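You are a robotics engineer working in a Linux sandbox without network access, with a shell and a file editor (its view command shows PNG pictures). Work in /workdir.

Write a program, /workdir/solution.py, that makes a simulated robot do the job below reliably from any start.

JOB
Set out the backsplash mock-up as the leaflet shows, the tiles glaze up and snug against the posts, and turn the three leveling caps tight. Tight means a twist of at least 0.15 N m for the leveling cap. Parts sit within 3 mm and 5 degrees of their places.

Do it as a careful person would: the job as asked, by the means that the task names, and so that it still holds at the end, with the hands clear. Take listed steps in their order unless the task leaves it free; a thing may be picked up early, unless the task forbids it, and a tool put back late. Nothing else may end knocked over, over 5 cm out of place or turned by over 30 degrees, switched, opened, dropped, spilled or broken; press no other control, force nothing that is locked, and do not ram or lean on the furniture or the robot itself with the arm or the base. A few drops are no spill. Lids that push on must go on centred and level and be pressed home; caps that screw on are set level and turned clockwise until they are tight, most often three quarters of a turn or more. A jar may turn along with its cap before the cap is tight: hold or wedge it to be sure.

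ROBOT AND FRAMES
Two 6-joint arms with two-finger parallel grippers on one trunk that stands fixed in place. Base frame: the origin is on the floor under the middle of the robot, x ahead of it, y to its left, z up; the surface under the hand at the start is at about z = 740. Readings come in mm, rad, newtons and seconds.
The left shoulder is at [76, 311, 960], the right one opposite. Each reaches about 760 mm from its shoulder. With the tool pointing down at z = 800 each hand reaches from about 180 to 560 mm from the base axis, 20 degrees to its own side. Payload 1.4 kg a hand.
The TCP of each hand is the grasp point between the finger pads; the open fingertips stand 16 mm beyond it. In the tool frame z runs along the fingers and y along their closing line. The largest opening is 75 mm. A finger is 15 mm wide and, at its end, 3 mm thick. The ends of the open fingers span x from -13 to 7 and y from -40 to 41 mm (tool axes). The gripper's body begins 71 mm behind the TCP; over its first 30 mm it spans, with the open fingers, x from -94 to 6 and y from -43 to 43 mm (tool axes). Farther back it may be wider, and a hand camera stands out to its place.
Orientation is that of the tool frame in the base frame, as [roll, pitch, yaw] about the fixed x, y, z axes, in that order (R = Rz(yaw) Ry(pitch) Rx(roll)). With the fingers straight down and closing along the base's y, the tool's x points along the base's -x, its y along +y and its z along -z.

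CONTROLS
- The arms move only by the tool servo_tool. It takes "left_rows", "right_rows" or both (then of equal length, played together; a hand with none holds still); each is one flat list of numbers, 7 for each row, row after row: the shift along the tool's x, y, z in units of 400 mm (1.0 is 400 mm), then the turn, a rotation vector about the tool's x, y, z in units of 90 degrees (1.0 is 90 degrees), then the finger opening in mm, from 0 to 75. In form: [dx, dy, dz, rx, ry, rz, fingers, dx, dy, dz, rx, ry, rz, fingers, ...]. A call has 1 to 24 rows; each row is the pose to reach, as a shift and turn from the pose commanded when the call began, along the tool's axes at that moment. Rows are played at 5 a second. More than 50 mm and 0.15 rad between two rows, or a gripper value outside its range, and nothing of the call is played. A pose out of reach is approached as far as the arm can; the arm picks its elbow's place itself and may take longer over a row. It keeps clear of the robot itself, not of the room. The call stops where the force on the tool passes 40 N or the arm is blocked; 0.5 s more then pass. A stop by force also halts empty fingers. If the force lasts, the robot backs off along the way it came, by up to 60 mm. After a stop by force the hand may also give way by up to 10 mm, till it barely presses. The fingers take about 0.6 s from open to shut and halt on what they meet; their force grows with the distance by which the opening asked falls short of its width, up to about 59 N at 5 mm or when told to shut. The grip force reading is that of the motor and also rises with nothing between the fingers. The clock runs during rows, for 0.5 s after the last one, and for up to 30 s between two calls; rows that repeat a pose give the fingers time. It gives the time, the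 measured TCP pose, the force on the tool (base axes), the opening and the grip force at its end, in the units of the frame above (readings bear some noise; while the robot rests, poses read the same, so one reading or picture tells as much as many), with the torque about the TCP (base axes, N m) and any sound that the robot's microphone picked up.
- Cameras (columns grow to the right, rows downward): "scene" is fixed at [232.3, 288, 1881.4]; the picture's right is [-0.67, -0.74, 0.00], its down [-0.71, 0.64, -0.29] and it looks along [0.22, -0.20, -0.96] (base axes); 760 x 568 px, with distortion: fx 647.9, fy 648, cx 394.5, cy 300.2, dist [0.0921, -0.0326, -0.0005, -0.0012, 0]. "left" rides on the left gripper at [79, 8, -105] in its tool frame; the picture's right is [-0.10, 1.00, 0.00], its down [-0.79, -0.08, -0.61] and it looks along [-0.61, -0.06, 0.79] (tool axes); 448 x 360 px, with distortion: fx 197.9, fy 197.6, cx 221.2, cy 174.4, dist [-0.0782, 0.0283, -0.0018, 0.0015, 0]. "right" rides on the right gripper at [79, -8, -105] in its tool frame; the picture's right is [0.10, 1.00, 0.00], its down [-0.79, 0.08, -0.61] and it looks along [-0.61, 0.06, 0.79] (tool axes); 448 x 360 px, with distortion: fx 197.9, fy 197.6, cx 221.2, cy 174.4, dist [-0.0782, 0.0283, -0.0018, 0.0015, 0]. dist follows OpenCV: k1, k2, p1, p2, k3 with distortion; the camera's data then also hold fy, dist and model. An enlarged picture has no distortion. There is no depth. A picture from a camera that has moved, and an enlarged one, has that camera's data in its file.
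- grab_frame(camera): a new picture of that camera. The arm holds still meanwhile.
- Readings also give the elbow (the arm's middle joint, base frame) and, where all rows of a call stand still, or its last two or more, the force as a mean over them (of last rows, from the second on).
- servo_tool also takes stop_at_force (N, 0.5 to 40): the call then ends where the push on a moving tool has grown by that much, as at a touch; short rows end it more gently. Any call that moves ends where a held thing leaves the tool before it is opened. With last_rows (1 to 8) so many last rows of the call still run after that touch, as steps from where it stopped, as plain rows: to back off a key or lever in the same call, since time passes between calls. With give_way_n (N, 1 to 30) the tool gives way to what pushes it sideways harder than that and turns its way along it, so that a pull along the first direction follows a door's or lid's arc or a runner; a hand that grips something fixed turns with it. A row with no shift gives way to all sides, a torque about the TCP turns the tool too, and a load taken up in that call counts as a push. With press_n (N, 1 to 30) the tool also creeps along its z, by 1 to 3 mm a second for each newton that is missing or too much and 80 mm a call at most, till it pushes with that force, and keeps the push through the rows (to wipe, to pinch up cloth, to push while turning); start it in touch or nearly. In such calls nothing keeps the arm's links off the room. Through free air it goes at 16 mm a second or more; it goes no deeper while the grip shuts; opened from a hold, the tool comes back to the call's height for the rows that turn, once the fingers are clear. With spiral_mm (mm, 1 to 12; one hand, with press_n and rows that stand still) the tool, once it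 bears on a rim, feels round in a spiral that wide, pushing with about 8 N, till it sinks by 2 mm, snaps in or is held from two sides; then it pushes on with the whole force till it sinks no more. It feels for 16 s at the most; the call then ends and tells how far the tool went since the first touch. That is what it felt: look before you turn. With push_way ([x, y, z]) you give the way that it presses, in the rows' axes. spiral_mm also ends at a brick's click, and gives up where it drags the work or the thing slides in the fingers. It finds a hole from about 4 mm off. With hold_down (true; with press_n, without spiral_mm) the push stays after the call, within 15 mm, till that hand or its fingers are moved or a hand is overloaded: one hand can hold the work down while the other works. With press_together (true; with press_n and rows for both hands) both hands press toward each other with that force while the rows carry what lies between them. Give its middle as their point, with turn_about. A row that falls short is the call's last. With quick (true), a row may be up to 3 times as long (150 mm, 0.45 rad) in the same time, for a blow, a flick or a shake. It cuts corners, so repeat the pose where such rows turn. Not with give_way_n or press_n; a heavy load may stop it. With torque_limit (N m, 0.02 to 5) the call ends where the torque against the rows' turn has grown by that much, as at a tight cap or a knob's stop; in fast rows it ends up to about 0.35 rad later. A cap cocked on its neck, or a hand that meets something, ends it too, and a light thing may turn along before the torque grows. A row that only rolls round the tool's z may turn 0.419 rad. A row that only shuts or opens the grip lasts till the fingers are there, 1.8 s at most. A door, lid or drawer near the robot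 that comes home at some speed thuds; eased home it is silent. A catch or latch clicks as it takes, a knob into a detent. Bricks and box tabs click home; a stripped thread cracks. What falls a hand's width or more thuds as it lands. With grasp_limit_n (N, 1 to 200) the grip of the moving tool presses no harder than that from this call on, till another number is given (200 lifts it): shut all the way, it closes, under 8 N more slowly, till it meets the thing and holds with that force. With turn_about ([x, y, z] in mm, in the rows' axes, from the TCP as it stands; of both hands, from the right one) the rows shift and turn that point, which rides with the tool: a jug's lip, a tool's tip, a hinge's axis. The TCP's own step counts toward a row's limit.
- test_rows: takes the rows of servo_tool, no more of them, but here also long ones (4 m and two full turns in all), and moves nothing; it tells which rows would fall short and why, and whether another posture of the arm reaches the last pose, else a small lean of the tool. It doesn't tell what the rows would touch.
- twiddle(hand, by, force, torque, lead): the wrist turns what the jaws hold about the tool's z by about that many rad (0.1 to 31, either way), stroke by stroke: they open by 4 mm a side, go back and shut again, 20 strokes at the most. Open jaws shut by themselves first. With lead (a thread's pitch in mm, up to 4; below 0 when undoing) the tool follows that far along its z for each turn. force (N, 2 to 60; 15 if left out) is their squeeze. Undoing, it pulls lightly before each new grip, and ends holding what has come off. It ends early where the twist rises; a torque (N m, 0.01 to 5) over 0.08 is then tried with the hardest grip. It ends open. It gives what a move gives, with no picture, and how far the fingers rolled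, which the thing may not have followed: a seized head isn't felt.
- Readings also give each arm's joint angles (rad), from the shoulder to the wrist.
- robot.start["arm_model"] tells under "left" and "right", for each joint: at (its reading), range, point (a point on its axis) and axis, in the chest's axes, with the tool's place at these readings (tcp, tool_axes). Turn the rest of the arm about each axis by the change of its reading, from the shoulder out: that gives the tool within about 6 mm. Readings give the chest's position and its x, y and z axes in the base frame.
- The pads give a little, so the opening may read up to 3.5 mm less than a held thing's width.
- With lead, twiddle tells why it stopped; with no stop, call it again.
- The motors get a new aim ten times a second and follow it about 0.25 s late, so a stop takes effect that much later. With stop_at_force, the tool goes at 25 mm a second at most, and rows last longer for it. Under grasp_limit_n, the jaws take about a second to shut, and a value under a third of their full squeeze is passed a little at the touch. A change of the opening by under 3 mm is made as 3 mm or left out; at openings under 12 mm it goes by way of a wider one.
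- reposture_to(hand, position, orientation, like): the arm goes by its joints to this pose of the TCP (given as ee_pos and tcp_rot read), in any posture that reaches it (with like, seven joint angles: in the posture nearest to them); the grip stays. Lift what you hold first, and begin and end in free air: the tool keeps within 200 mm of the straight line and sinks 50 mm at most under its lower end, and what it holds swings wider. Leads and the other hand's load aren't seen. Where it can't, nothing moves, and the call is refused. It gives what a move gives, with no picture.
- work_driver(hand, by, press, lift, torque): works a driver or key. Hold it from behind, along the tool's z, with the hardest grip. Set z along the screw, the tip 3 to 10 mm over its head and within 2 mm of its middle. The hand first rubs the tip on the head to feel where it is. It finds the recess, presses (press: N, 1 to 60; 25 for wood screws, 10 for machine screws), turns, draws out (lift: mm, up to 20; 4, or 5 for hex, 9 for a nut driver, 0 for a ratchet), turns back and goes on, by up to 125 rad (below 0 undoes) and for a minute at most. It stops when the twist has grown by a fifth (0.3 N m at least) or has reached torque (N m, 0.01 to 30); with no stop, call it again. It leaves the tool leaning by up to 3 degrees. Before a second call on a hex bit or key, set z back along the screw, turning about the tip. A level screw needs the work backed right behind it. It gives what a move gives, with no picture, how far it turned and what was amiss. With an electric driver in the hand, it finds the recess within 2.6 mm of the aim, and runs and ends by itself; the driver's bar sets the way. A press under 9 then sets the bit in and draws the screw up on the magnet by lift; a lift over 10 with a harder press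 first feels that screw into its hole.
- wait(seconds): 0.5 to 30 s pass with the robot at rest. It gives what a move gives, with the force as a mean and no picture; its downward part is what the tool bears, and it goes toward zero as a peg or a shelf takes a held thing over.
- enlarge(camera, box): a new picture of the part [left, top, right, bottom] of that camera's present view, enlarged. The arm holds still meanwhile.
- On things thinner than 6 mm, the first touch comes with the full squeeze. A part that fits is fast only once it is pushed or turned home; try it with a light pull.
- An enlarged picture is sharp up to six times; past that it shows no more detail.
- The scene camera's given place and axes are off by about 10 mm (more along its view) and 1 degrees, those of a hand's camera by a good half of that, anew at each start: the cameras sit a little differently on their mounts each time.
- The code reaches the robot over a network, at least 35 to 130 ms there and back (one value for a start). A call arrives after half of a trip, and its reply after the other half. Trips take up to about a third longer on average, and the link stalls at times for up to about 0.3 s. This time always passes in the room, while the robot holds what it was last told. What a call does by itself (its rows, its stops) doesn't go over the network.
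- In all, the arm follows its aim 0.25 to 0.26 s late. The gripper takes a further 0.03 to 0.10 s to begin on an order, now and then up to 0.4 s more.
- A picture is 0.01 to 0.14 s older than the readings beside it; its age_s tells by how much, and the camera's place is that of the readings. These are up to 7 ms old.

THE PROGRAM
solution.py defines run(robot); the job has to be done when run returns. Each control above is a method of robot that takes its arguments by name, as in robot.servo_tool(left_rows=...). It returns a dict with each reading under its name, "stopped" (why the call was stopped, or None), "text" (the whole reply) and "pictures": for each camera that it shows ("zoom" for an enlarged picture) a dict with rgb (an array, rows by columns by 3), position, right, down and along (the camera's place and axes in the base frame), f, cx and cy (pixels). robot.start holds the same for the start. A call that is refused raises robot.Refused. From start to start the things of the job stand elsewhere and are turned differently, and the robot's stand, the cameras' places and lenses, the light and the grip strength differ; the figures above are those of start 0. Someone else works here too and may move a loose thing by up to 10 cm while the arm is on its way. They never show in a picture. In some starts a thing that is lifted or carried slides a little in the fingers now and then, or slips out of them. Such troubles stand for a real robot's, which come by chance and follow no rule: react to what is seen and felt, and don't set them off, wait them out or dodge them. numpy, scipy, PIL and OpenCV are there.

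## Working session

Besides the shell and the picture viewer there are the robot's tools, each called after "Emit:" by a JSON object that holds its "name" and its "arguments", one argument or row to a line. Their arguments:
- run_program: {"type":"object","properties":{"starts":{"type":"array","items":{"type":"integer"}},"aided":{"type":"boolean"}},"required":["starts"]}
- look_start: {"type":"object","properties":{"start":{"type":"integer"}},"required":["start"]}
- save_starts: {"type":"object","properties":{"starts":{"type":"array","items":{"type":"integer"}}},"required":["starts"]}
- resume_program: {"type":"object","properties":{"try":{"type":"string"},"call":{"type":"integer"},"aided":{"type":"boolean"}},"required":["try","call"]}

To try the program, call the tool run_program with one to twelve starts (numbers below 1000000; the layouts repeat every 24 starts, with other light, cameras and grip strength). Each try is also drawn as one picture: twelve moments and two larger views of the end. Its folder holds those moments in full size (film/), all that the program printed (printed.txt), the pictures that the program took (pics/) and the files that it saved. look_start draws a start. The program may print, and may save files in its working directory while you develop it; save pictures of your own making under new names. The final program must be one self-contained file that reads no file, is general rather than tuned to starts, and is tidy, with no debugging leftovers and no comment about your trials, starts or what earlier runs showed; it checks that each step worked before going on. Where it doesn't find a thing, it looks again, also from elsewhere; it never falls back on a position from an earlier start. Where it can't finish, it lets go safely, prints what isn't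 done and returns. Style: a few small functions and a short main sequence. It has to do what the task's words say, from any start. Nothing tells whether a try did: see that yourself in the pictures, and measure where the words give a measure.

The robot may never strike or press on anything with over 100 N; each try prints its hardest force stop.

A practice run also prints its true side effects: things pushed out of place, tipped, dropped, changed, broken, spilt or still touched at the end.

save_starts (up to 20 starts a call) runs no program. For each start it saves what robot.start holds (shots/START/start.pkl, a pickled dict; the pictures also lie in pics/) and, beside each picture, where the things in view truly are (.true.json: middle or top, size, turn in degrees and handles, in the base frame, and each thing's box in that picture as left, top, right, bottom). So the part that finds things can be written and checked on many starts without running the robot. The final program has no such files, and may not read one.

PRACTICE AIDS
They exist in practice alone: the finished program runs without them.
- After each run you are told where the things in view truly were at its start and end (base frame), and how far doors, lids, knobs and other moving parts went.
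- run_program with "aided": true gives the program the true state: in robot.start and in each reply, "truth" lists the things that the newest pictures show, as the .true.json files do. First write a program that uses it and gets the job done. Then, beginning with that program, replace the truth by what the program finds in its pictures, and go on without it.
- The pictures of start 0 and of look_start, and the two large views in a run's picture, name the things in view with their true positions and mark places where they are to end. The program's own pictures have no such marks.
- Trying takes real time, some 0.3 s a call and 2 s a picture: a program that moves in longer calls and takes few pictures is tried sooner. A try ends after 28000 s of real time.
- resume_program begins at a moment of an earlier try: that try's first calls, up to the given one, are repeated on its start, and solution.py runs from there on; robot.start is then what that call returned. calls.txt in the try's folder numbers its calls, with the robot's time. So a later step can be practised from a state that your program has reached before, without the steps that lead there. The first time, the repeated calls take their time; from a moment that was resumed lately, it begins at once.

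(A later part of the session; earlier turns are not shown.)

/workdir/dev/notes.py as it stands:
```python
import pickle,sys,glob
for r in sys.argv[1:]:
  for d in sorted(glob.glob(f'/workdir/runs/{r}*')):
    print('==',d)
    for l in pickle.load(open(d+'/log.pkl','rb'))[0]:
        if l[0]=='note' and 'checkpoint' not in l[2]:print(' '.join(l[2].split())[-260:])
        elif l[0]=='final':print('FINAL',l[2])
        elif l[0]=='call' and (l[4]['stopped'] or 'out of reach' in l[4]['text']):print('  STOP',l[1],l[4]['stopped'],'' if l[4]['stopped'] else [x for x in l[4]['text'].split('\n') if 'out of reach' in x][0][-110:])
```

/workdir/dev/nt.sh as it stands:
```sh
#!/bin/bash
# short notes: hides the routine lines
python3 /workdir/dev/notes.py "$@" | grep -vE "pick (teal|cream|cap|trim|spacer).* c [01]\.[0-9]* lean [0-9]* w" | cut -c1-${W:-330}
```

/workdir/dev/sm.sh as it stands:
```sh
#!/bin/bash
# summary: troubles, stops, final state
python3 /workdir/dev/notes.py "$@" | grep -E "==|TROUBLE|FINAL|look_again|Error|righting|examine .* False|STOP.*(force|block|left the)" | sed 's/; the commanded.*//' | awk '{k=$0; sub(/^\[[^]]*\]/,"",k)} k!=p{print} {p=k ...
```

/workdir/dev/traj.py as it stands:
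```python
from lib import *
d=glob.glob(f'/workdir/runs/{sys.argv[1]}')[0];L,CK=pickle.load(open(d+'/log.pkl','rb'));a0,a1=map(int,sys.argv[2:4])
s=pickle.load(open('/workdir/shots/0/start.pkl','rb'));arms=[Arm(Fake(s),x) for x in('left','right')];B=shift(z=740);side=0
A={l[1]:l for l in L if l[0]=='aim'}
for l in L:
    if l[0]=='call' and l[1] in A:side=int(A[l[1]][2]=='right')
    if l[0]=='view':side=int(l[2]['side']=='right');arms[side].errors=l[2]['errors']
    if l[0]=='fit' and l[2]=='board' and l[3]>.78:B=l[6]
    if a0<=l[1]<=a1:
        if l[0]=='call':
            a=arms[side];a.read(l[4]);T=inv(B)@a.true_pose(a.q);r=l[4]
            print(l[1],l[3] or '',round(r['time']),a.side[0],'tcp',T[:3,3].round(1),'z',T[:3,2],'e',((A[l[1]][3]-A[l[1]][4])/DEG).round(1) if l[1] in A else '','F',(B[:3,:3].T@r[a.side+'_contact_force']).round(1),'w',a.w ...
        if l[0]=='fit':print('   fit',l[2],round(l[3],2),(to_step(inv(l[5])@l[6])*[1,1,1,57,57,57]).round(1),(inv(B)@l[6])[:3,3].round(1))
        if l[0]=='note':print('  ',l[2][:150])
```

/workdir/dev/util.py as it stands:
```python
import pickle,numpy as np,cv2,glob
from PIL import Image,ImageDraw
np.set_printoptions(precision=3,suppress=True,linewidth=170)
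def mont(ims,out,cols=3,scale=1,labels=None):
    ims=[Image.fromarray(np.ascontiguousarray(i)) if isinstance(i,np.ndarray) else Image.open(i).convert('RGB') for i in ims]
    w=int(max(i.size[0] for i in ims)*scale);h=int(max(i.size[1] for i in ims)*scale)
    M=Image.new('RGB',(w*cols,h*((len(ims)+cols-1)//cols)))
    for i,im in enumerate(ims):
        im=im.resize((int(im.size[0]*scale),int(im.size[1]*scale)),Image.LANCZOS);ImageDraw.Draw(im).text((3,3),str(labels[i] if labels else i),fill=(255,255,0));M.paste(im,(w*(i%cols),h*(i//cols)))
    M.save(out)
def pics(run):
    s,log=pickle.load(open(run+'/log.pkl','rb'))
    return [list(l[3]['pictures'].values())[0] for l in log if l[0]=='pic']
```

Emit:
{"name": "run_program", "arguments": {
  "starts": [75,60,61,62,63,64,65,90,67,68,69,70]
}}

```text
start 75: the program ran to its end; ended at 2146 s after 1033 calls; force stops 0; side effects: none; picture: runs/047_start75/film.png
truly, at the start (base frame, mm): tile mock-up board middle [425.0, -186.0, 769.0], turned 16.0 degrees; cream half tile middle [732.0, -585.0, 745.0], turned 57.0 degrees; teal subway tile middle [346.0, 7.0, 745.0], turned -175.0 degrees; teal subway tile middle [618.0, 244.0, 745.0], turned 87.0 degrees; cream half tile middle [542.0, -626.0, 745.0], turned -133.0 degrees; teal subway tile middle [693.0, 39.0, 745.0], turned 28.0 degrees; cream subway tile middle [520.0, 47.0, 745.0], turned -85.0 degrees; teal subway tile middle [500.0, 254.0, 745.0], turned -144.0 degrees; joint spacer middle [382.0, -364.0, 752.0], turned -115.0 degrees; joint spacer middle [506.0, -367.0, 752.0], turned 67.0 degrees; edge trim middle [713.0, -209.0, 745.0], turned 86.0 degrees; leveling cap middle [263.0, -405.0, 757.0], turned 106.0 degrees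; leveling cap middle [327.0, -387.0, 757.0], turned 153.0 degrees; leveling cap middle [388.0, -415.0, 757.0], turned -15.0 degrees
truly, at the end (base frame, mm): tile mock-up board middle [424.0, -186.0, 769.0], turned 17.0 degrees; cream half tile middle [541.0, -123.0, 769.0], turned -163.0 degrees; teal subway tile middle [366.0, -175.0, 769.0], turned -164.0 degrees; teal subway tile middle [331.0, -242.0, 769.0], turned 16.0 degrees; cream half tile middle [291.0, -196.0, 769.0], turned -163.0 degrees; teal subway tile middle [531.0, -182.0, 769.0], turned 16.0 degrees; cream subway tile middle [431.0, -212.0, 769.0], turned -164.0 degrees; teal subway tile middle [466.0, -145.0, 769.0], turned -163.0 degrees; joint spacer middle [482.0, -201.0, 778.0], turned -164.0 degrees; joint spacer middle [382.0, -230.0, 778.0], turned 16.0 degrees; edge trim middle [441.0, -243.0, 769.0], turned 16.0 degrees; leveling cap middle [523.0, -157.0, 791.0], turned -97.0 degrees; leveling cap middle [324.0, -216.0, 791.0], turned 3.0 degrees; leveling cap middle [424.0, -186.0, 791.0], turned 72.0 degrees
calls 1032 t 2145.4

start 60: the program ran to its end; ended at 2405 s after 1157 calls; force stops 0; side effects: none; picture: runs/047_start60/film.png
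truly, at the start (base frame, mm): tile mock-up board middle [474.0, 14.0, 769.0], turned -87.0 degrees; cream half tile middle [586.0, -438.0, 745.0], turned 69.0 degrees; teal subway tile middle [345.0, 411.0, 745.0], turned 41.0 degrees; teal subway tile middle [599.0, 470.0, 745.0], turned 124.0 degrees; cream half tile middle [512.0, -343.0, 745.0], turned -36.0 degrees; teal subway tile middle [625.0, 281.0, 745.0], turned -17.0 degrees; cream subway tile middle [525.0, 283.0, 745.0], turned -92.0 degrees; teal subway tile middle [268.0, 534.0, 745.0], turned -168.0 degrees; joint spacer middle [678.0, -329.0, 752.0], turned -107.0 degrees; joint spacer middle [497.0, -428.0, 752.0], turned -114.0 degrees; edge trim middle [612.0, -12.0, 745.0], turned -82.0 degrees; leveling cap middle [294.0, -173.0, 757.0], turned 1.0 degrees; leveling cap middle [391.0, -247.0, 757.0], turned 149.0 degrees; leveling cap middle [410.0, -483.0, 757.0], turned -117.0 degrees
truly, at the end (base frame, mm): tile mock-up board middle [473.0, 14.0, 769.0], turned -87.0 degrees; cream half tile middle [507.0, -115.0, 769.0], turned 93.0 degrees; teal subway tile middle [497.0, 67.0, 769.0], turned -87.0 degrees; teal subway tile middle [451.0, -91.0, 769.0], turned 93.0 degrees; cream half tile middle [493.0, 145.0, 769.0], turned -87.0 degrees; teal subway tile middle [502.0, -37.0, 769.0], turned -87.0 degrees; cream subway tile middle [446.0, 12.0, 769.0], turned 93.0 degrees; teal subway tile middle [440.0, 116.0, 769.0], turned 93.0 degrees; joint spacer middle [438.0, 64.0, 778.0], turned -87.0 degrees; joint spacer middle [446.0, -40.0, 778.0], turned -87.0 degrees; edge trim middle [413.0, 10.0, 769.0], turned -87.0 degrees; leveling cap middle [467.0, 118.0, 791.0], turned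 4.0 degrees; leveling cap middle [478.0, -90.0, 791.0], turned -153.0 degrees; leveling cap middle [473.0, 14.0, 791.0], turned 57.0 degrees
calls 1156 t 2404.8

start 61: the program ran to its end; ended at 2069 s after 997 calls; force stops 0; side effects: none; picture: runs/047_start61/film.png
truly, at the start (base frame, mm): tile mock-up board middle [470.0, 25.0, 769.0], turned -93.0 degrees; cream half tile middle [626.0, -229.0, 745.0], turned -116.0 degrees; teal subway tile middle [272.0, 217.0, 745.0], turned 51.0 degrees; teal subway tile middle [505.0, 559.0, 745.0], turned -6.0 degrees; cream half tile middle [463.0, -370.0, 745.0], turned -65.0 degrees; teal subway tile middle [590.0, 302.0, 745.0], turned 142.0 degrees; cream subway tile middle [418.0, 304.0, 745.0], turned 78.0 degrees; teal subway tile middle [310.0, 414.0, 745.0], turned -80.0 degrees; joint spacer middle [475.0, -307.0, 752.0], turned 37.0 degrees; joint spacer middle [550.0, -351.0, 752.0], turned 53.0 degrees; edge trim middle [614.0, 61.0, 745.0], turned -99.0 degrees; leveling cap middle [317.0, -108.0, 757.0], turned -64.0 degrees; leveling cap middle [257.0, -234.0, 757.0], turned 118.0 degrees; leveling cap middle [416.0, -213.0, 757.0], turned -132.0 degrees
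truly, at the end (base frame, mm): tile mock-up board middle [469.0, 25.0, 769.0], turned -93.0 degrees; cream half tile middle [490.0, -107.0, 769.0], turned -93.0 degrees; teal subway tile middle [437.0, -77.0, 769.0], turned 87.0 degrees; teal subway tile middle [494.0, -29.0, 769.0], turned -93.0 degrees; cream half tile middle [502.0, 153.0, 769.0], turned -93.0 degrees; teal subway tile middle [500.0, 76.0, 769.0], turned 89.0 degrees; cream subway tile middle [442.0, 26.0, 769.0], turned -93.0 degrees; teal subway tile middle [447.0, 130.0, 769.0], turned 87.0 degrees; joint spacer middle [437.0, -25.0, 778.0], turned 88.0 degrees; joint spacer middle [440.0, 78.0, 778.0], turned 87.0 degrees; edge trim middle [410.0, 27.0, 769.0], turned -93.0 degrees; leveling cap middle [474.0, 129.0, 791.0], turned 99.0 degrees; leveling cap middle [464.0, -79.0, 791.0], turned 28.0 degrees; leveling cap middle [469.0, 25.0, 791.0], turned -180.0 degrees
calls 996 t 2068.5

start 62: the program ran to its end; ended at 2005 s after 994 calls; force stops 0; side effects: none; picture: runs/047_start62/film.png
truly, at the start (base frame, mm): tile mock-up board middle [505.0, -83.0, 769.0], turned -83.0 degrees; cream half tile middle [680.0, -501.0, 745.0], turned -96.0 degrees; teal subway tile middle [288.0, 185.0, 745.0], turned -80.0 degrees; teal subway tile middle [688.0, 365.0, 745.0], turned -35.0 degrees; cream half tile middle [474.0, -464.0, 745.0], turned -4.0 degrees; teal subway tile middle [734.0, 201.0, 745.0], turned -22.0 degrees; cream subway tile middle [463.0, 188.0, 745.0], turned -113.0 degrees; teal subway tile middle [547.0, 354.0, 745.0], turned -63.0 degrees; joint spacer middle [654.0, -47.0, 752.0], turned 134.0 degrees; joint spacer middle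 [530.0, -567.0, 752.0], turned -25.0 degrees; edge trim middle [363.0, -186.0, 745.0], turned -91.0 degrees; leveling cap middle [297.0, -179.0, 757.0], turned 178.0 degrees; leveling cap middle [450.0, -398.0, 757.0], turned 172.0 degrees; leveling cap middle [391.0, -511.0, 757.0], turned -170.0 degrees
truly, at the end (base frame, mm): tile mock-up board middle [504.0, -83.0, 769.0], turned -83.0 degrees; cream half tile middle [546.0, -210.0, 769.0], turned -83.0 degrees; teal subway tile middle [537.0, -132.0, 769.0], turned -84.0 degrees; teal subway tile middle [465.0, 16.0, 769.0], turned -83.0 degrees; cream half tile middle [516.0, 49.0, 769.0], turned 97.0 degrees; teal subway tile middle [490.0, -190.0, 769.0], turned -83.0 degrees; cream subway tile middle [477.0, -88.0, 769.0], turned 97.0 degrees; teal subway tile middle [525.0, -28.0, 769.0], turned -83.0 degrees; joint spacer middle [469.0, -36.0, 778.0], turned 97.0 degrees; joint spacer middle [480.0, -139.0, 778.0], turned 97.0 degrees; edge trim middle [445.0, -90.0, 769.0], turned -83.0 degrees; leveling cap middle [492.0, 20.0, 791.0], turned -119.0 degrees; leveling cap middle [504.0, -83.0, 791.0], turned -7.0 degrees; leveling cap middle [517.0, -186.0, 791.0], turned 93.0 degrees
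calls 993 t 2004.8

start 63: the program ran to its end; ended at 1986 s after 955 calls; force stops 0; side effects: none; picture: runs/047_start63/film.png
truly, at the start (base frame, mm): tile mock-up board middle [481.0, -113.0, 769.0], turned -90.0 degrees; cream half tile middle [627.0, -487.0, 745.0], turned -56.0 degrees; teal subway tile middle [335.0, 170.0, 745.0], turned -118.0 degrees; teal subway tile middle [590.0, 339.0, 745.0], turned 102.0 degrees; cream half tile middle [518.0, -481.0, 745.0], turned -126.0 degrees; teal subway tile middle [613.0, 193.0, 745.0], turned 38.0 degrees; cream subway tile middle [488.0, 183.0, 745.0], turned -67.0 degrees; teal subway tile middle [433.0, 322.0, 745.0], turned -54.0 degrees; joint spacer middle [255.0, -414.0, 752.0], turned 78.0 degrees; joint spacer middle [609.0, -126.0, 752.0], turned -99.0 degrees; edge trim middle [674.0, -69.0, 745.0], turned -100.0 degrees; leveling cap middle [380.0, -385.0, 757.0], turned -44.0 degrees; leveling cap middle [357.0, -514.0, 757.0], turned 34.0 degrees; leveling cap middle [431.0, -590.0, 757.0], turned -114.0 degrees
truly, at the end (base frame, mm): tile mock-up board middle [481.0, -113.0, 769.0], turned -90.0 degrees; cream half tile middle [507.0, -243.0, 769.0], turned 90.0 degrees; teal subway tile middle [507.0, -61.0, 769.0], turned -90.0 degrees; teal subway tile middle [454.0, -218.0, 769.0], turned -90.0 degrees; cream half tile middle [507.0, 17.0, 769.0], turned -89.0 degrees; teal subway tile middle [453.0, -8.0, 769.0], turned -90.0 degrees; cream subway tile middle [454.0, -113.0, 769.0], turned -90.0 degrees; teal subway tile middle [508.0, -165.0, 769.0], turned -90.0 degrees; joint spacer middle [449.0, -60.0, 778.0], turned -91.0 degrees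; joint spacer middle [451.0, -165.0, 778.0], turned -90.0 degrees; edge trim middle [421.0, -113.0, 769.0], turned -90.0 degrees; leveling cap middle [480.0, -9.0, 791.0], turned 113.0 degrees; leveling cap middle [481.0, -217.0, 791.0], turned 135.0 degrees; leveling cap middle [481.0, -113.0, 791.0], turned -165.0 degrees
calls 954 t 1986.3

start 64: the program ran to its end; ended at 2149 s after 1058 calls; force stops 0; side effects: none; picture: runs/047_start64/film.png
truly, at the start (base frame, mm): tile mock-up board middle [495.0, 32.0, 769.0], turned -89.0 degrees; cream half tile middle [665.0, -378.0, 745.0], turned -25.0 degrees; teal subway tile middle [363.0, 225.0, 745.0], turned -85.0 degrees; teal subway tile middle [553.0, 445.0, 745.0], turned -30.0 degrees; cream half tile middle [561.0, -455.0, 745.0], turned -28.0 degrees; teal subway tile middle [760.0, 302.0, 745.0], turned 11.0 degrees; cream subway tile middle [547.0, 325.0, 745.0], turned -76.0 degrees; teal subway tile middle [263.0, 280.0, 745.0], turned 118.0 degrees; joint spacer middle [727.0, -214.0, 752.0], turned 142.0 degrees; joint spacer middle [703.0, -272.0, 752.0], turned -140.0 degrees; edge trim middle [622.0, 74.0, 745.0], turned -94.0 degrees; leveling cap middle [320.0, -127.0, 757.0], turned 96.0 degrees; leveling cap middle [561.0, -323.0, 757.0], turned -160.0 degrees; leveling cap middle [427.0, -375.0, 757.0], turned -12.0 degrees
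truly, at the end (base frame, mm): tile mock-up board middle [493.0, 32.0, 769.0], turned -89.0 degrees; cream half tile middle [522.0, -98.0, 769.0], turned 91.0 degrees; teal subway tile middle [519.0, 84.0, 769.0], turned -89.0 degrees; teal subway tile middle [465.0, 135.0, 769.0], turned -89.0 degrees; cream half tile middle [518.0, 162.0, 769.0], turned 91.0 degrees; teal subway tile middle [468.0, -72.0, 769.0], turned -89.0 degrees; cream subway tile middle [466.0, 31.0, 769.0], turned 90.0 degrees; teal subway tile middle [521.0, -20.0, 769.0], turned 91.0 degrees; joint spacer middle [463.0, 83.0, 778.0], turned 91.0 degrees; joint spacer middle [463.0, -20.0, 778.0], turned -89.0 degrees; edge trim middle [433.0, 31.0, 769.0], turned -89.0 degrees; leveling cap middle [493.0, 32.0, 791.0], turned -152.0 degrees; leveling cap middle [492.0, 136.0, 791.0], turned -142.0 degrees; leveling cap middle [494.0, -72.0, 791.0], turned 146.0 degrees
calls 1057 t 2149.1

start 65: the program ran to its end; ended at 1937 s after 941 calls; force stops 0; side effects: none; picture: runs/047_start65/film.png
truly, at the start (base frame, mm): tile mock-up board middle [454.0, -109.0, 769.0], turned -89.0 degrees; cream half tile middle [577.0, -556.0, 745.0], turned 28.0 degrees; teal subway tile middle [241.0, 54.0, 745.0], turned -141.0 degrees; teal subway tile middle [595.0, 333.0, 745.0], turned -153.0 degrees; cream half tile middle [406.0, -571.0, 745.0], turned -114.0 degrees; teal subway tile middle [651.0, 86.0, 745.0], turned 145.0 degrees; cream subway tile middle [463.0, 160.0, 745.0], turned -54.0 degrees; teal subway tile middle [318.0, 262.0, 745.0], turned -139.0 degrees; joint spacer middle [326.0, -267.0, 752.0], turned -101.0 degrees; joint spacer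 middle [338.0, -189.0, 752.0], turned 53.0 degrees; edge trim middle [653.0, -196.0, 745.0], turned -86.0 degrees; leveling cap middle [263.0, -252.0, 757.0], turned 129.0 degrees; leveling cap middle [426.0, -389.0, 757.0], turned 70.0 degrees; leveling cap middle [475.0, -531.0, 757.0], turned -13.0 degrees
truly, at the end (base frame, mm): tile mock-up board middle [453.0, -110.0, 769.0], turned -89.0 degrees; cream half tile middle [482.0, -240.0, 769.0], turned 90.0 degrees; teal subway tile middle [425.0, -6.0, 769.0], turned -90.0 degrees; teal subway tile middle [480.0, -58.0, 769.0], turned 91.0 degrees; cream half tile middle [479.0, 20.0, 769.0], turned 90.0 degrees; teal subway tile middle [428.0, -214.0, 769.0], turned 91.0 degrees; cream subway tile middle [426.0, -110.0, 769.0], turned -90.0 degrees; teal subway tile middle [481.0, -161.0, 769.0], turned -89.0 degrees; joint spacer middle [423.0, -58.0, 778.0], turned -89.0 degrees; joint spacer middle [425.0, -162.0, 778.0], turned 91.0 degrees; edge trim middle [393.0, -110.0, 769.0], turned -89.0 degrees; leveling cap middle [455.0, -214.0, 791.0], turned -141.0 degrees; leveling cap middle [452.0, -6.0, 791.0], turned -114.0 degrees; leveling cap middle [453.0, -110.0, 791.0], turned 161.0 degrees
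calls 940 t 1936.9

start 90: the program ran to its end; ended at 2343 s after 1121 calls; force stops 0; side effects: none; picture: runs/047_start90/film.png
truly, at the start (base frame, mm): tile mock-up board middle [512.0, -97.0, 769.0], turned 101.0 degrees; cream half tile middle [714.0, -472.0, 745.0], turned 44.0 degrees; teal subway tile middle [409.0, 205.0, 745.0], turned -146.0 degrees; teal subway tile middle [616.0, 421.0, 745.0], turned -98.0 degrees; cream half tile middle [622.0, -475.0, 745.0], turned 169.0 degrees; teal subway tile middle [644.0, 277.0, 745.0], turned 34.0 degrees; cream subway tile middle [529.0, 198.0, 745.0], turned 86.0 degrees; teal subway tile middle [380.0, 383.0, 745.0], turned 101.0 degrees; joint spacer middle [348.0, -540.0, 752.0], turned -70.0 degrees; joint spacer middle [493.0, -515.0, 752.0], turned -49.0 degrees; edge trim middle [688.0, 9.0, 745.0], turned 82.0 degrees; leveling cap middle [360.0, -197.0, 757.0], turned -98.0 degrees; leveling cap middle [452.0, -426.0, 757.0], turned 170.0 degrees; leveling cap middle [379.0, -465.0, 757.0], turned -110.0 degrees
truly, at the end (base frame, mm): tile mock-up board middle [511.0, -98.0, 769.0], turned 101.0 degrees; cream half tile middle [460.0, 25.0, 769.0], turned 100.0 degrees; teal subway tile middle [557.0, -195.0, 769.0], turned 100.0 degrees; teal subway tile middle [518.0, 9.0, 769.0], turned 101.0 degrees; cream half tile middle [508.0, -232.0, 769.0], turned -79.0 degrees; teal subway tile middle [494.0, -154.0, 769.0], turned -80.0 degrees; cream subway tile middle [537.0, -94.0, 769.0], turned 101.0 degrees; teal subway tile middle [475.0, -52.0, 769.0], turned -79.0 degrees; joint spacer middle [530.0, -42.0, 778.0], turned -79.0 degrees; joint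 spacer middle [550.0, -144.0, 778.0], turned -79.0 degrees; edge trim middle [569.0, -87.0, 769.0], turned -79.0 degrees; leveling cap middle [492.0, 4.0, 791.0], turned 5.0 degrees; leveling cap middle [511.0, -98.0, 791.0], turned -48.0 degrees; leveling cap middle [530.0, -200.0, 791.0], turned 11.0 degrees
calls 1120 t 2342.5

start 67: the program ran to its end; ended at 1756 s after 848 calls; force stops 0; side effects: none; picture: runs/047_start67/film.png
truly, at the start (base frame, mm): tile mock-up board middle [468.0, -20.0, 769.0], turned -90.0 degrees; cream half tile middle [588.0, -394.0, 745.0], turned -120.0 degrees; teal subway tile middle [401.0, 252.0, 745.0], turned -90.0 degrees; teal subway tile middle [444.0, 396.0, 745.0], turned 108.0 degrees; cream half tile middle [486.0, -420.0, 745.0], turned -40.0 degrees; teal subway tile middle [611.0, 242.0, 745.0], turned -126.0 degrees; cream subway tile middle [498.0, 269.0, 745.0], turned -93.0 degrees; teal subway tile middle [275.0, 235.0, 745.0], turned -80.0 degrees; joint spacer middle [357.0, -158.0, 752.0], turned 121.0 degrees; joint spacer middle [648.0, -100.0, 752.0], turned -173.0 degrees; edge trim middle [584.0, -80.0, 745.0], turned -94.0 degrees; leveling cap middle [324.0, -215.0, 757.0], turned 122.0 degrees; leveling cap middle [361.0, -312.0, 757.0], turned -96.0 degrees; leveling cap middle [377.0, -448.0, 757.0], turned -116.0 degrees
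truly, at the end (base frame, mm): tile mock-up board middle [467.0, -20.0, 769.0], turned -90.0 degrees; cream half tile middle [494.0, -150.0, 769.0], turned -90.0 degrees; teal subway tile middle [440.0, 84.0, 769.0], turned -90.0 degrees; teal subway tile middle [495.0, 32.0, 769.0], turned 91.0 degrees; cream half tile middle [495.0, 110.0, 769.0], turned 90.0 degrees; teal subway tile middle [440.0, -124.0, 769.0], turned 90.0 degrees; cream subway tile middle [440.0, -20.0, 769.0], turned -90.0 degrees; teal subway tile middle [495.0, -73.0, 769.0], turned -91.0 degrees; joint spacer middle [438.0, -71.0, 778.0], turned 90.0 degrees; joint spacer middle [436.0, 32.0, 778.0], turned -90.0 degrees; edge trim middle [407.0, -20.0, 769.0], turned -90.0 degrees; leveling cap middle [467.0, -124.0, 791.0], turned 60.0 degrees; leveling cap middle [467.0, 84.0, 791.0], turned -86.0 degrees; leveling cap middle [467.0, -20.0, 791.0], turned -102.0 degrees
calls 847 t 1756.0

start 68: the program ran to its end; ended at 2401 s after 1166 calls; force stops 0; side effects: none; picture: runs/047_start68/film.png
truly, at the start (base frame, mm): tile mock-up board middle [512.0, -13.0, 769.0], turned -95.0 degrees; cream half tile middle [506.0, -485.0, 745.0], turned -94.0 degrees; teal subway tile middle [301.0, 330.0, 745.0], turned 7.0 degrees; teal subway tile middle [622.0, 476.0, 745.0], turned -50.0 degrees; cream half tile middle [426.0, -326.0, 745.0], turned -117.0 degrees; teal subway tile middle [589.0, 327.0, 745.0], turned 105.0 degrees; cream subway tile middle [448.0, 270.0, 745.0], turned -72.0 degrees; teal subway tile middle [418.0, 465.0, 745.0], turned -65.0 degrees; joint spacer middle [317.0, -473.0, 752.0], turned -179.0 degrees; joint spacer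 middle [372.0, -475.0, 752.0], turned -73.0 degrees; edge trim middle [659.0, 174.0, 745.0], turned -87.0 degrees; leveling cap middle [327.0, -171.0, 757.0], turned -70.0 degrees; leveling cap middle [354.0, -241.0, 757.0], turned -22.0 degrees; leveling cap middle [422.0, -403.0, 757.0], turned -173.0 degrees
truly, at the end (base frame, mm): tile mock-up board middle [512.0, -14.0, 769.0], turned -95.0 degrees; cream half tile middle [526.0, -146.0, 769.0], turned 84.0 degrees; teal subway tile middle [534.0, -68.0, 769.0], turned 84.0 degrees; teal subway tile middle [494.0, 93.0, 769.0], turned -95.0 degrees; cream half tile middle [551.0, 113.0, 769.0], turned 85.0 degrees; teal subway tile middle [475.0, -115.0, 769.0], turned 85.0 degrees; cream subway tile middle [485.0, -12.0, 769.0], turned -96.0 degrees; teal subway tile middle [544.0, 36.0, 769.0], turned 85.0 degrees; joint spacer middle [487.0, 42.0, 778.0], turned -95.0 degrees; joint spacer middle [479.0, -63.0, 778.0], turned -95.0 degrees; edge trim middle [452.0, -8.0, 769.0], turned 85.0 degrees; leveling cap middle [521.0, 90.0, 791.0], turned -6.0 degrees; leveling cap middle [502.0, -117.0, 791.0], turned 43.0 degrees; leveling cap middle [512.0, -14.0, 791.0], turned -7.0 degrees
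calls 1165 t 2400.9

start 69: the program ran to its end; ended at 2161 s after 1061 calls; force stops 0; side effects: none; picture: runs/047_start69/film.png
truly, at the start (base frame, mm): tile mock-up board middle [509.0, 8.0, 769.0], turned -87.0 degrees; cream half tile middle [541.0, -327.0, 745.0], turned 22.0 degrees; teal subway tile middle [278.0, 231.0, 745.0], turned 125.0 degrees; teal subway tile middle [517.0, 457.0, 745.0], turned 76.0 degrees; cream half tile middle [511.0, -444.0, 745.0], turned 109.0 degrees; teal subway tile middle [657.0, 375.0, 745.0], turned 65.0 degrees; cream subway tile middle [447.0, 272.0, 745.0], turned -107.0 degrees; teal subway tile middle [348.0, 381.0, 745.0], turned -179.0 degrees; joint spacer middle [627.0, -322.0, 752.0], turned -145.0 degrees; joint spacer middle [304.0, -120.0, 752.0], turned 55.0 degrees; edge trim middle [673.0, 37.0, 745.0], turned 88.0 degrees; leveling cap middle [367.0, -146.0, 757.0], turned 116.0 degrees; leveling cap middle [350.0, -294.0, 757.0], turned -159.0 degrees; leveling cap middle [302.0, -458.0, 757.0], turned -82.0 degrees
truly, at the end (base frame, mm): tile mock-up board middle [507.0, 8.0, 769.0], turned -87.0 degrees; cream half tile middle [528.0, 139.0, 769.0], turned -88.0 degrees; teal subway tile middle [537.0, -43.0, 769.0], turned 92.0 degrees; teal subway tile middle [532.0, 61.0, 769.0], turned -87.0 degrees; cream half tile middle [540.0, -120.0, 769.0], turned -87.0 degrees; teal subway tile middle [485.0, -97.0, 769.0], turned -87.0 degrees; cream subway tile middle [480.0, 8.0, 769.0], turned 92.0 degrees; teal subway tile middle [475.0, 111.0, 769.0], turned 92.0 degrees; joint spacer middle [475.0, 59.0, 778.0], turned -88.0 degrees; joint spacer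 middle [480.0, -45.0, 778.0], turned -89.0 degrees; edge trim middle [447.0, 6.0, 769.0], turned -87.0 degrees; leveling cap middle [507.0, 8.0, 791.0], turned 177.0 degrees; leveling cap middle [503.0, 112.0, 791.0], turned -149.0 degrees; leveling cap middle [512.0, -96.0, 791.0], turned 30.0 degrees
calls 1060 t 2160.6

start 70: the program ran to its end; ended at 986 s after 559 calls; force stops 0; side effects: none; picture: runs/047_start70/film.png
truly, at the start (base frame, mm): tile mock-up board middle [491.0, -71.0, 769.0], turned -92.0 degrees; cream half tile middle [482.0, -518.0, 745.0], turned -11.0 degrees; teal subway tile middle [411.0, 187.0, 745.0], turned -103.0 degrees; teal subway tile middle [531.0, 388.0, 745.0], turned 83.0 degrees; cream half tile middle [441.0, -309.0, 745.0], turned 126.0 degrees; teal subway tile middle [669.0, 294.0, 745.0], turned 51.0 degrees; cream subway tile middle [647.0, 150.0, 745.0], turned -70.0 degrees; teal subway tile middle [391.0, 347.0, 745.0], turned -43.0 degrees; joint spacer middle [350.0, -30.0, 752.0], turned -135.0 degrees; joint spacer middle [721.0, -200.0, 752.0], turned -92.0 degrees; edge trim middle [675.0, -106.0, 745.0], turned -91.0 degrees; leveling cap middle [361.0, -270.0, 757.0], turned -83.0 degrees; leveling cap middle [239.0, -289.0, 757.0], turned 149.0 degrees; leveling cap middle [482.0, -428.0, 757.0], turned 168.0 degrees
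truly, at the end (base frame, mm): tile mock-up board middle [491.0, -71.0, 769.0], turned -92.0 degrees; cream half tile middle [522.0, 58.0, 769.0], turned 88.0 degrees; teal subway tile middle [520.0, -20.0, 769.0], turned -92.0 degrees; teal subway tile middle [467.0, 34.0, 769.0], turned -92.0 degrees; cream half tile middle [513.0, -202.0, 769.0], turned 88.0 degrees; teal subway tile middle [460.0, -174.0, 769.0], turned -92.0 degrees; cream subway tile middle [463.0, -71.0, 769.0], turned -92.0 degrees; teal subway tile middle [516.0, -124.0, 769.0], turned -93.0 degrees; joint spacer middle [458.0, -123.0, 778.0], turned 88.0 degrees; joint spacer middle [461.0, -19.0, 778.0], turned -92.0 degrees; edge trim middle [659.0, -106.0, 747.0], turned -91.0 degrees; leveling cap middle [361.0, -270.0, 757.0], turned -83.0 degrees; leveling cap middle [239.0, -289.0, 757.0], turned 149.0 degrees; leveling cap middle [482.0, -428.0, 757.0], turned 168.0 degrees
Stopped: the trim at (0, -60) on the board is not in place.  Not done: the trim at (0, -60) on the board; the cap at (0, 0) on the board; the cap at (-104, 0) on the board; the cap at (104, 0) on the board.
calls 558 t 986.4
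```

```bash
cd /workdir/dev; W=200 ./sm.sh 047; ./nt.sh 047_start70 | tail -50
```

```text
== /workdir/runs/047_start60
  STOP 182 stopped in row 6 (left hand): the held thing left the tool
[182 t360] TROUBLE the half tile is not in the fingers
== /workdir/runs/047_start61
[120 t235] TROUBLE the teal tile is not where it was
== /workdir/runs/047_start62
  STOP 329 stopped in row 7 (left hand): the held thing left the tool
[329 t609] TROUBLE the teal tile is not in the fingers
== /workdir/runs/047_start63
  STOP 940 stopped in row 24 (right hand): the held thing left the tool
== /workdir/runs/047_start64
[339 t628] TROUBLE the left hand does not come to rest where it should
[411 t757] TROUBLE the spacer is not where it was
[466 t861] TROUBLE the right hand does not come to rest where it should
  STOP 929 stopped in row 19 (left hand): the held thing left the tool
  STOP 1043 stopped in row 24 (right hand): the held thing left the tool
== /workdir/runs/047_start65
  STOP 685 stopped in row 2 (right hand): the held thing left the tool
  STOP 694 stopped in row 19 (right hand): the held thing left the tool
  STOP 926 stopped in row 19 (right hand): the held thing left the tool
== /workdir/runs/047_start67
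== /workdir/runs/047_start68
[109 t199] TROUBLE the left hand does not come to rest where it should
  STOP 1151 stopped in row 4 (right hand): the held thing left the tool
== /workdir/runs/047_start69
  STOP 1040 stopped in row 7 (right hand): the held thing left the tool
  STOP 1046 stopped in row 14 (right hand): the held thing left the tool
== /workdir/runs/047_start70
[556 t969] TROUBLE the trim is out of reach
== /workdir/runs/047_start75
  STOP 793 stopped in row 24 (right hand): the held thing left the tool
  STOP 903 stopped in row 24 (right hand): the held thing left the tool
== /workdir/runs/047_start90
[86 t166] TROUBLE the teal tile is not where it was
[344 t650] held [0.94] [ 2. -0.3 -0.4 -0.2 -0.4 -0.4]
[356 t673] inspect teal tile [104. -27.] [ 2.5 -19.3 -0.2 -0.2] true-me None
[364 t686] push [0 1] [('r', 60)]
[367 t690] inspect teal tile [104. -27.] [ 3.1 0.3 -0.3 0.1] true-me None
[375 t701] push [-1. 0.] [('r', 20)]
[378 t703] inspect teal tile [104. -27.] [ 0.8 0.1 -0.3 -0.1] true-me None
[380 t708] examine spacer True [ 708.6 -220.8] vs exp [ 8.4 -0.2 -4.4]
[393 t747] find_joint [50.8 54.7]
[401 t756] lower_into 3.97 [ 53. -31.2 6. ] [-0.5 -0.2 -0.1]
[407 t764] inspect cream tile [ 0. -27.] [ 0.4 -0.5 -0. 0.3] true-me None
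[410 t766] inspect teal tile [-104. -27.] [ 0.2 -0.2 -0.2 0.1] true-me None
[413 t769] inspect spacer [ 52. -30.] [ 1. -0.2 0.1 -0.3] true-me None
[427 t792] find_joint [-53.5 -49.7]
[441 t811] lower_into -0.14 [-53.9 -27.7 10.1] [-0.5 0.9 -0.1]
[445 t813] find_joint [-53.2 -49.5]
[454 t825] lower_into 2.98 [-50.9 -30.6 7. ] [-0.5 -0.1 -0.2]
[461 t835] inspect cream tile [ 0. -27.] [ 1.7 -0.6 -0.1 0.3] true-me None
[464 t837] inspect teal tile [-104. -27.] [ 0.5 -0.3 -0.2 0.1] true-me None
[467 t841] inspect teal tile [104. -27.] [ 1.2 0. -0.2 -0.1] true-me None
[475 t852] push [-1. 0.] [('r', 18)]
[478 t855] inspect cream tile [ 0. -27.] [ 0.5 -0.6 -0.1 0.1] true-me None
[481 t857] inspect teal tile [-104. -27.] [ 0.3 -0.1 -0.1 0.2] true-me None
[484 t861] inspect teal tile [104. -27.] [-0. -0.1 -0.2 -0. ] true-me None
[487 t864] inspect spacer [-52. -30.] [0.4 2.3 0. 0.6] true-me None
[501 t889] find_joint [-54.3 -50. ]
[510 t901] lower_into 6.67 [-50.8 -32.8 3.3] [-0.5 -0.8 -0.3]
[516 t908] inspect cream tile [ 0. -27.] [ 0.7 -0.4 0. 0.1] true-me None
[519 t911] inspect teal tile [-104. -27.] [-0.5 -0.1 -0.2 -0. ] true-me None
[522 t914] inspect teal tile [104. -27.] [ 0.3 -0.1 -0.2 0. ] true-me None
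[525 t917] inspect spacer [-52. -30.] [ 0.3 -1.6 0. -0.1] true-me None
[528 t919] inspect cream tile [ 0. -27.] [ 0.8 -0.7 -0.1 0.1] true-me None
[531 t922] inspect teal tile [-104. -27.] [-0.4 -0.1 -0.1 -0. ] true-me None
[534 t927] inspect teal tile [104. -27.] [ 0.5 -0.6 -0.3 0. ] true-me None
[537 t930] inspect spacer [ 52. -30.] [ 0.2 -0.4 0.1 -0. ] true-me None
[541 t936] end True [ 1.4 1.6 0.8 -0.8 0.2 -0. ] true-me None
[550 t956] drag trim r to [ 605.4 -121.8] got [ 596.3 -123.4]
[556 t969] end True [21.1 1.8 -0.2 -0. 0. -0.2] true-me None
[556 t969] examine trim True [ 563.6 -101.7] vs exp [20.1 33.7 -1.2]
[556 t969] TROUBLE the trim is out of reach
[556 t969] TROUBLE the trim is out of reach
[556 t969] TROUBLE the trim is out of reach
[556 t969] TROUBLE the trim is out of reach
[556 t969] TROUBLE the trim is out of reach
[556 t969] TROUBLE the trim is out of reach
[556 t969] TROUBLE the trim is out of reach
[556 t969] TROUBLE the trim is out of reach
[556 t969] TROUBLE the trim is out of reach
[556 t969] TROUBLE the trim is out of reach
[556 t969] TROUBLE the trim is out of reach
[556 t969] TROUBLE the trim is out of reach
```

View /workdir/runs/047_start70/film.png

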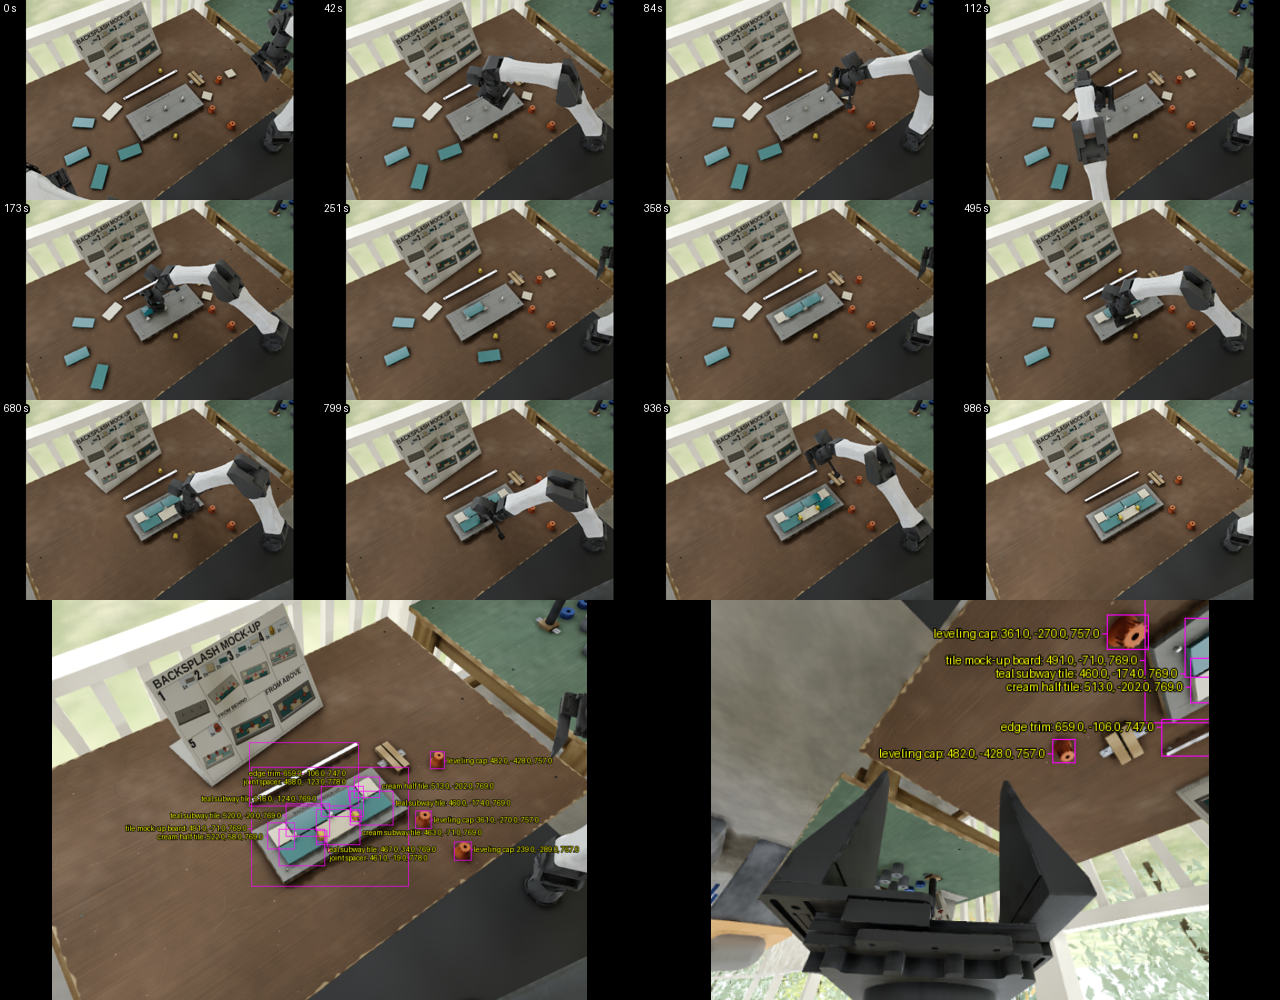

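```bash
cd /workdir/dev; python3 traj.py 047_start70 541 557 | cut -c1-220 | head -80; cat ov.py; python3 ov.py 047_start70 553 554 555 556
```

```text
   fit trim 0.97 [ 1.4  1.6  0.8 -0.8  0.2 -0. ] [ 26.2 185.2 -21.9]
   [541 t936] end True [ 1.4  1.6  0.8 -0.8  0.2 -0. ] true-me None
542  941 r tcp [ 34.  178.9  46. ] z [-0.21  0.58 -0.79] e [ 0.   0.1 -0.6 -0.2  0.2 -0. ] F [-0.6  3.1 -0.5] w 0.0 q [ 0.23  1.05 -0.5   0.29  0.05  1.18] 
   fit trim 0.98 [-0.  -1.9 -0.4  0.6  0.2 -0.5] [ 26.1 187.  -22.3]
544  944 r tcp [ 33.7 183.8   6.1] z [-0.21  0.57 -0.79] e [ 0.1 -0.  -0.1 -0.1  0.1 -0. ] F [-3.   8.9 -2.4] w 0.0 q [ 0.23  1.15 -0.52  0.21  0.05  1.19] 
545  945 r tcp [ 32.5 184.9   6.6] z [-0.21  0.58 -0.79] e [-0.  -0.1 -0.1 -0.   0.1 -0.1] F [-0.5  0.8  0. ] w 0.0 q [ 0.23  1.15 -0.52  0.21  0.05  1.2 ] 
546  947 r tcp [ 32.4 182.7   2.8] z [-0.21  0.57 -0.8 ] e [-0.1  0.8  0.4  0.9 -0.2 -0.3] F [ 0.6 -2.1  1.4] w 0.0 q [ 0.23  1.15 -0.52  0.21  0.05  1.19] 
547  948 r tcp [ 34.  182.9   0.7] z [-0.21  0.57 -0.8 ] e [-0.1  1.9  1.   3.8 -0.8 -0.6] F [-2.4  5.9  4.6] w 0.0 q [ 0.23  1.16 -0.51  0.21  0.05  1.18] 
548  952 r tcp [ 36.8 113.9 -10.2] z [-0.2   0.54 -0.82] e [ 0.4  1.4  1.6  5.4  0.5 -1.4] F [0.5 2.3 3.4] w 0.0 q [ 0.26  0.94 -0.05  0.    0.03  1.21] 
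549  954 r tcp [ 37.9 115.7  -8. ] z [-0.2   0.54 -0.82] e [ 0.1  0.2 -0.1  0.4  0.1  0.1] F [ 1.8 -2.3  0.3] w 0.0 q [ 0.26  0.94 -0.05 -0.    0.03  1.21] 
550  956 r tcp [ 39.  115.1  15.6] z [-0.19  0.54 -0.82] e [ 0.   0.1 -0.3  0.4  0.2 -0.1] F [0.3 0.1 0.1] w 0.0 q [ 0.26  0.89 -0.06  0.06  0.03  1.21] 
   [550 t956] drag trim r to [ 605.4 -121.8] got [ 596.3 -123.4]
551  960 r tcp [ 50.3  80.9 102.4] z [-0.13  0.32 -0.94] e [-0.  -0.3 -0.   0.2 -0.   0.2] F [-3.5 10.2  0.8] w 74.8 q [ 0.34  0.93 -0.67  0.88  0.   -0.03] 
   fit trim 0.0 [-0.   0.8 -0.  -0.   0.   0.6] [ 30.2 115.5 -23.3]
   fit trim 0.0 [-0.1  0.   0.3 -0.  -1.7  0. ] [ 30.3 111.  -16.3]
   fit trim 0.0 [-0.1 -0.5  0.6  0.1 -0.4 -2.1] [ 30.2 116.7 -16.6]
   fit trim 0.0 [ 0.  -0.1  0.1  0.  -0.4 -0.9] [ 30.9 104.3 -17.3]
   fit trim 0.0 [ 0.  -0.3  0.3  0.1 -0.7 -2.1] [ 42.1 117.3 -17. ]
   fit trim 0.0 [ 0.  -0.5  0.7  0.1 -0.7 -2. ] [ 18.2 115.9 -16.6]
   fit trim 0.0 [-0.2 -2.5  3.4  0.3  0.6 -0.5] [ 29.4 130.7 -13.7]
   fit trim 0.0 [ 0.   0.1  0.   0.  -0.1  0.8] [ 18.9 103.4 -17.4]
   fit trim 0.0 [-0.  -2.2  3.2  0.3  0.1 -0.1] [ 41.3 131.2 -13.9]
   fit trim 0.0 [-0.   0.2 -0.3 -0.  -0.3 -1.2] [ 43.  104.9 -17.6]
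   fit trim 0.0 [-0.1 -2.7  3.7  0.4  0.4 -0.3] [ 17.4 130.1 -13.4]
   fit trim 0.0 [-0.1 -1.1  1.4  0.1 -1.1 -3.7] [ 54.2 118.9 -15.9]
   fit trim 0.97 [ 0.2  8.4 -8.  -1.2 -0.2 -1. ] [ 31.8  84.  -25.5]
553  965 r tcp [205.3  74.9  81. ] z [-0.02  0.21 -0.98] e [ 0.   0.2 -1.   0.4  0.1  0. ] F [-0.1 -3.  -1. ] w 74.8 q [ 0.05  0.91 -0.54  0.93 -0.   -0.03] 
   fit trim 0.24 [ 0.   2.  -0.3 -0.  -0.   0.1] [ 31.7  82.  -23.1]
   fit trim 0.27 [-0.   2.  -0.3 -0.  -0.   0.1] [ 22.8  81.9 -23.1]
   fit trim 0.4 [-5.8  2.  -0.3 -0.   0.   0.1] [ 46.6  82.  -23.1]
   fit trim 0.45 [ 0.   2.  -0.3 -0.  -0.   0.1] [ 13.8  81.9 -23.1]
   fit trim 0.35 [ 2.7  2.  -0.3 -0.   0.   0.1] [ 47.1  82.  -23.2]
555  969 r tcp [190.3  53.7  77.2] z [-0.03  0.37 -0.93] e [-0.1 -0.  -0.6  0.2  0.3 -0.1] F [ 0.9 -1.  -0.8] w 74.8 q [ 0.16  0.61  0.03  0.48 -0.05 -0.8 ] 
   fit trim 0.0 [-0.1  1.   0.  -0.   0.  -0.3] [ 31.9  83.  -22.8]
   fit trim 0.0 [ 0.   0.9  0.  -0.   0.  -0.3] [ 22.7  83.  -22.7]
   fit trim 0.32 [ 0.   1.9 -0.2 -0.   0.  -0.1] [ 40.7  82.1 -23.1]
   fit trim 0.89 [ 3.1  1.8 -0.2 -0.   0.  -0.2] [ 10.7  82.1 -22.9]
   [556 t969] end True [21.1  1.8 -0.2 -0.   0.  -0.2] true-me None
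   [556 t969] examine trim True [ 563.6 -101.7] vs exp [20.1 33.7 -1.2]
   [556 t969] TROUBLE the trim is out of reach
   [556 t969] TROUBLE the trim is out of reach
   [556 t969] TROUBLE the trim is out of reach
   [556 t969] TROUBLE the trim is out of reach
   [556 t969] TROUBLE the trim is out of reach
   [556 t969] TROUBLE the trim is out of reach
   [556 t969] TROUBLE the trim is out of reach
   [556 t969] TROUBLE the trim is out of reach
   [556 t969] TROUBLE the trim is out of reach
   [556 t969] TROUBLE the trim is out of reach
   [556 t969] TROUBLE the trim is out of reach
   [556 t969] TROUBLE the trim is out of reach
557  981 l tcp [-543.4 -313.8  260.4] z [-0.2   0.16 -0.97] e [ 0.2 -0.3 -0.2 -0.1 -0.2 -0. ] F [-1.1  0.6  1.1] w 60.1 q [ 0.9  -0.2   0.23  1.3   0.   -0.  ] 
import pickle,sys,glob,cv2,numpy as np
from util import mont
d=glob.glob(f'/workdir/runs/{sys.argv[1]}')[0];L=pickle.load(open(d+'/log.pkl','rb'))[0]
views=[l[1] for l in L if l[0]=='view'];first=views[0];files=sorted(glob.glob(d+'/pics/*_zoom.png'),key=lambda f:int(f.split('/')[-1].split('_')[0]))[-len(views):]
ims=[];lab=[];k=2;sc=.7
for a in sys.argv[2:]:
    if '.' in a: sc=float(a);continue
    n=min(views,key=lambda v:abs(v-int(a)));im=cv2.cvtColor(cv2.imread(files[views.index(n)]),cv2.COLOR_BGR2RGB);im=cv2.resize(im,None,fx=k,fy=k,interpolation=cv2.INTER_CUBIC);t=str(n)
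    F=[l for l in L if l[0]=='fit' and l[1]==n and l[7] is not None]
    for kind in {l[2] for l in F}:
        G=[l for l in F if l[2]==kind]
        for l in (G if len(G)<4 else [max(G,key=lambda l:l[3])]):
            t+=f' {kind} {l[3]:.2f}'
            for p,h in zip(l[7],l[8]):cv2.circle(im,tuple(np.int32((p+.5)*k)),1,(0,255,0) if h else (255,0,255),-1)
    ims.append(im);lab.append(t);print(t)
mont(ims,'/tmp/m.png',3 if len(ims)!=4 and sc<.75 else 2 if sc>.55 else 4,sc,lab)
552 trim 0.97
554 trim 0.45
554 trim 0.45
556 trim 0.32 trim 0.89
```

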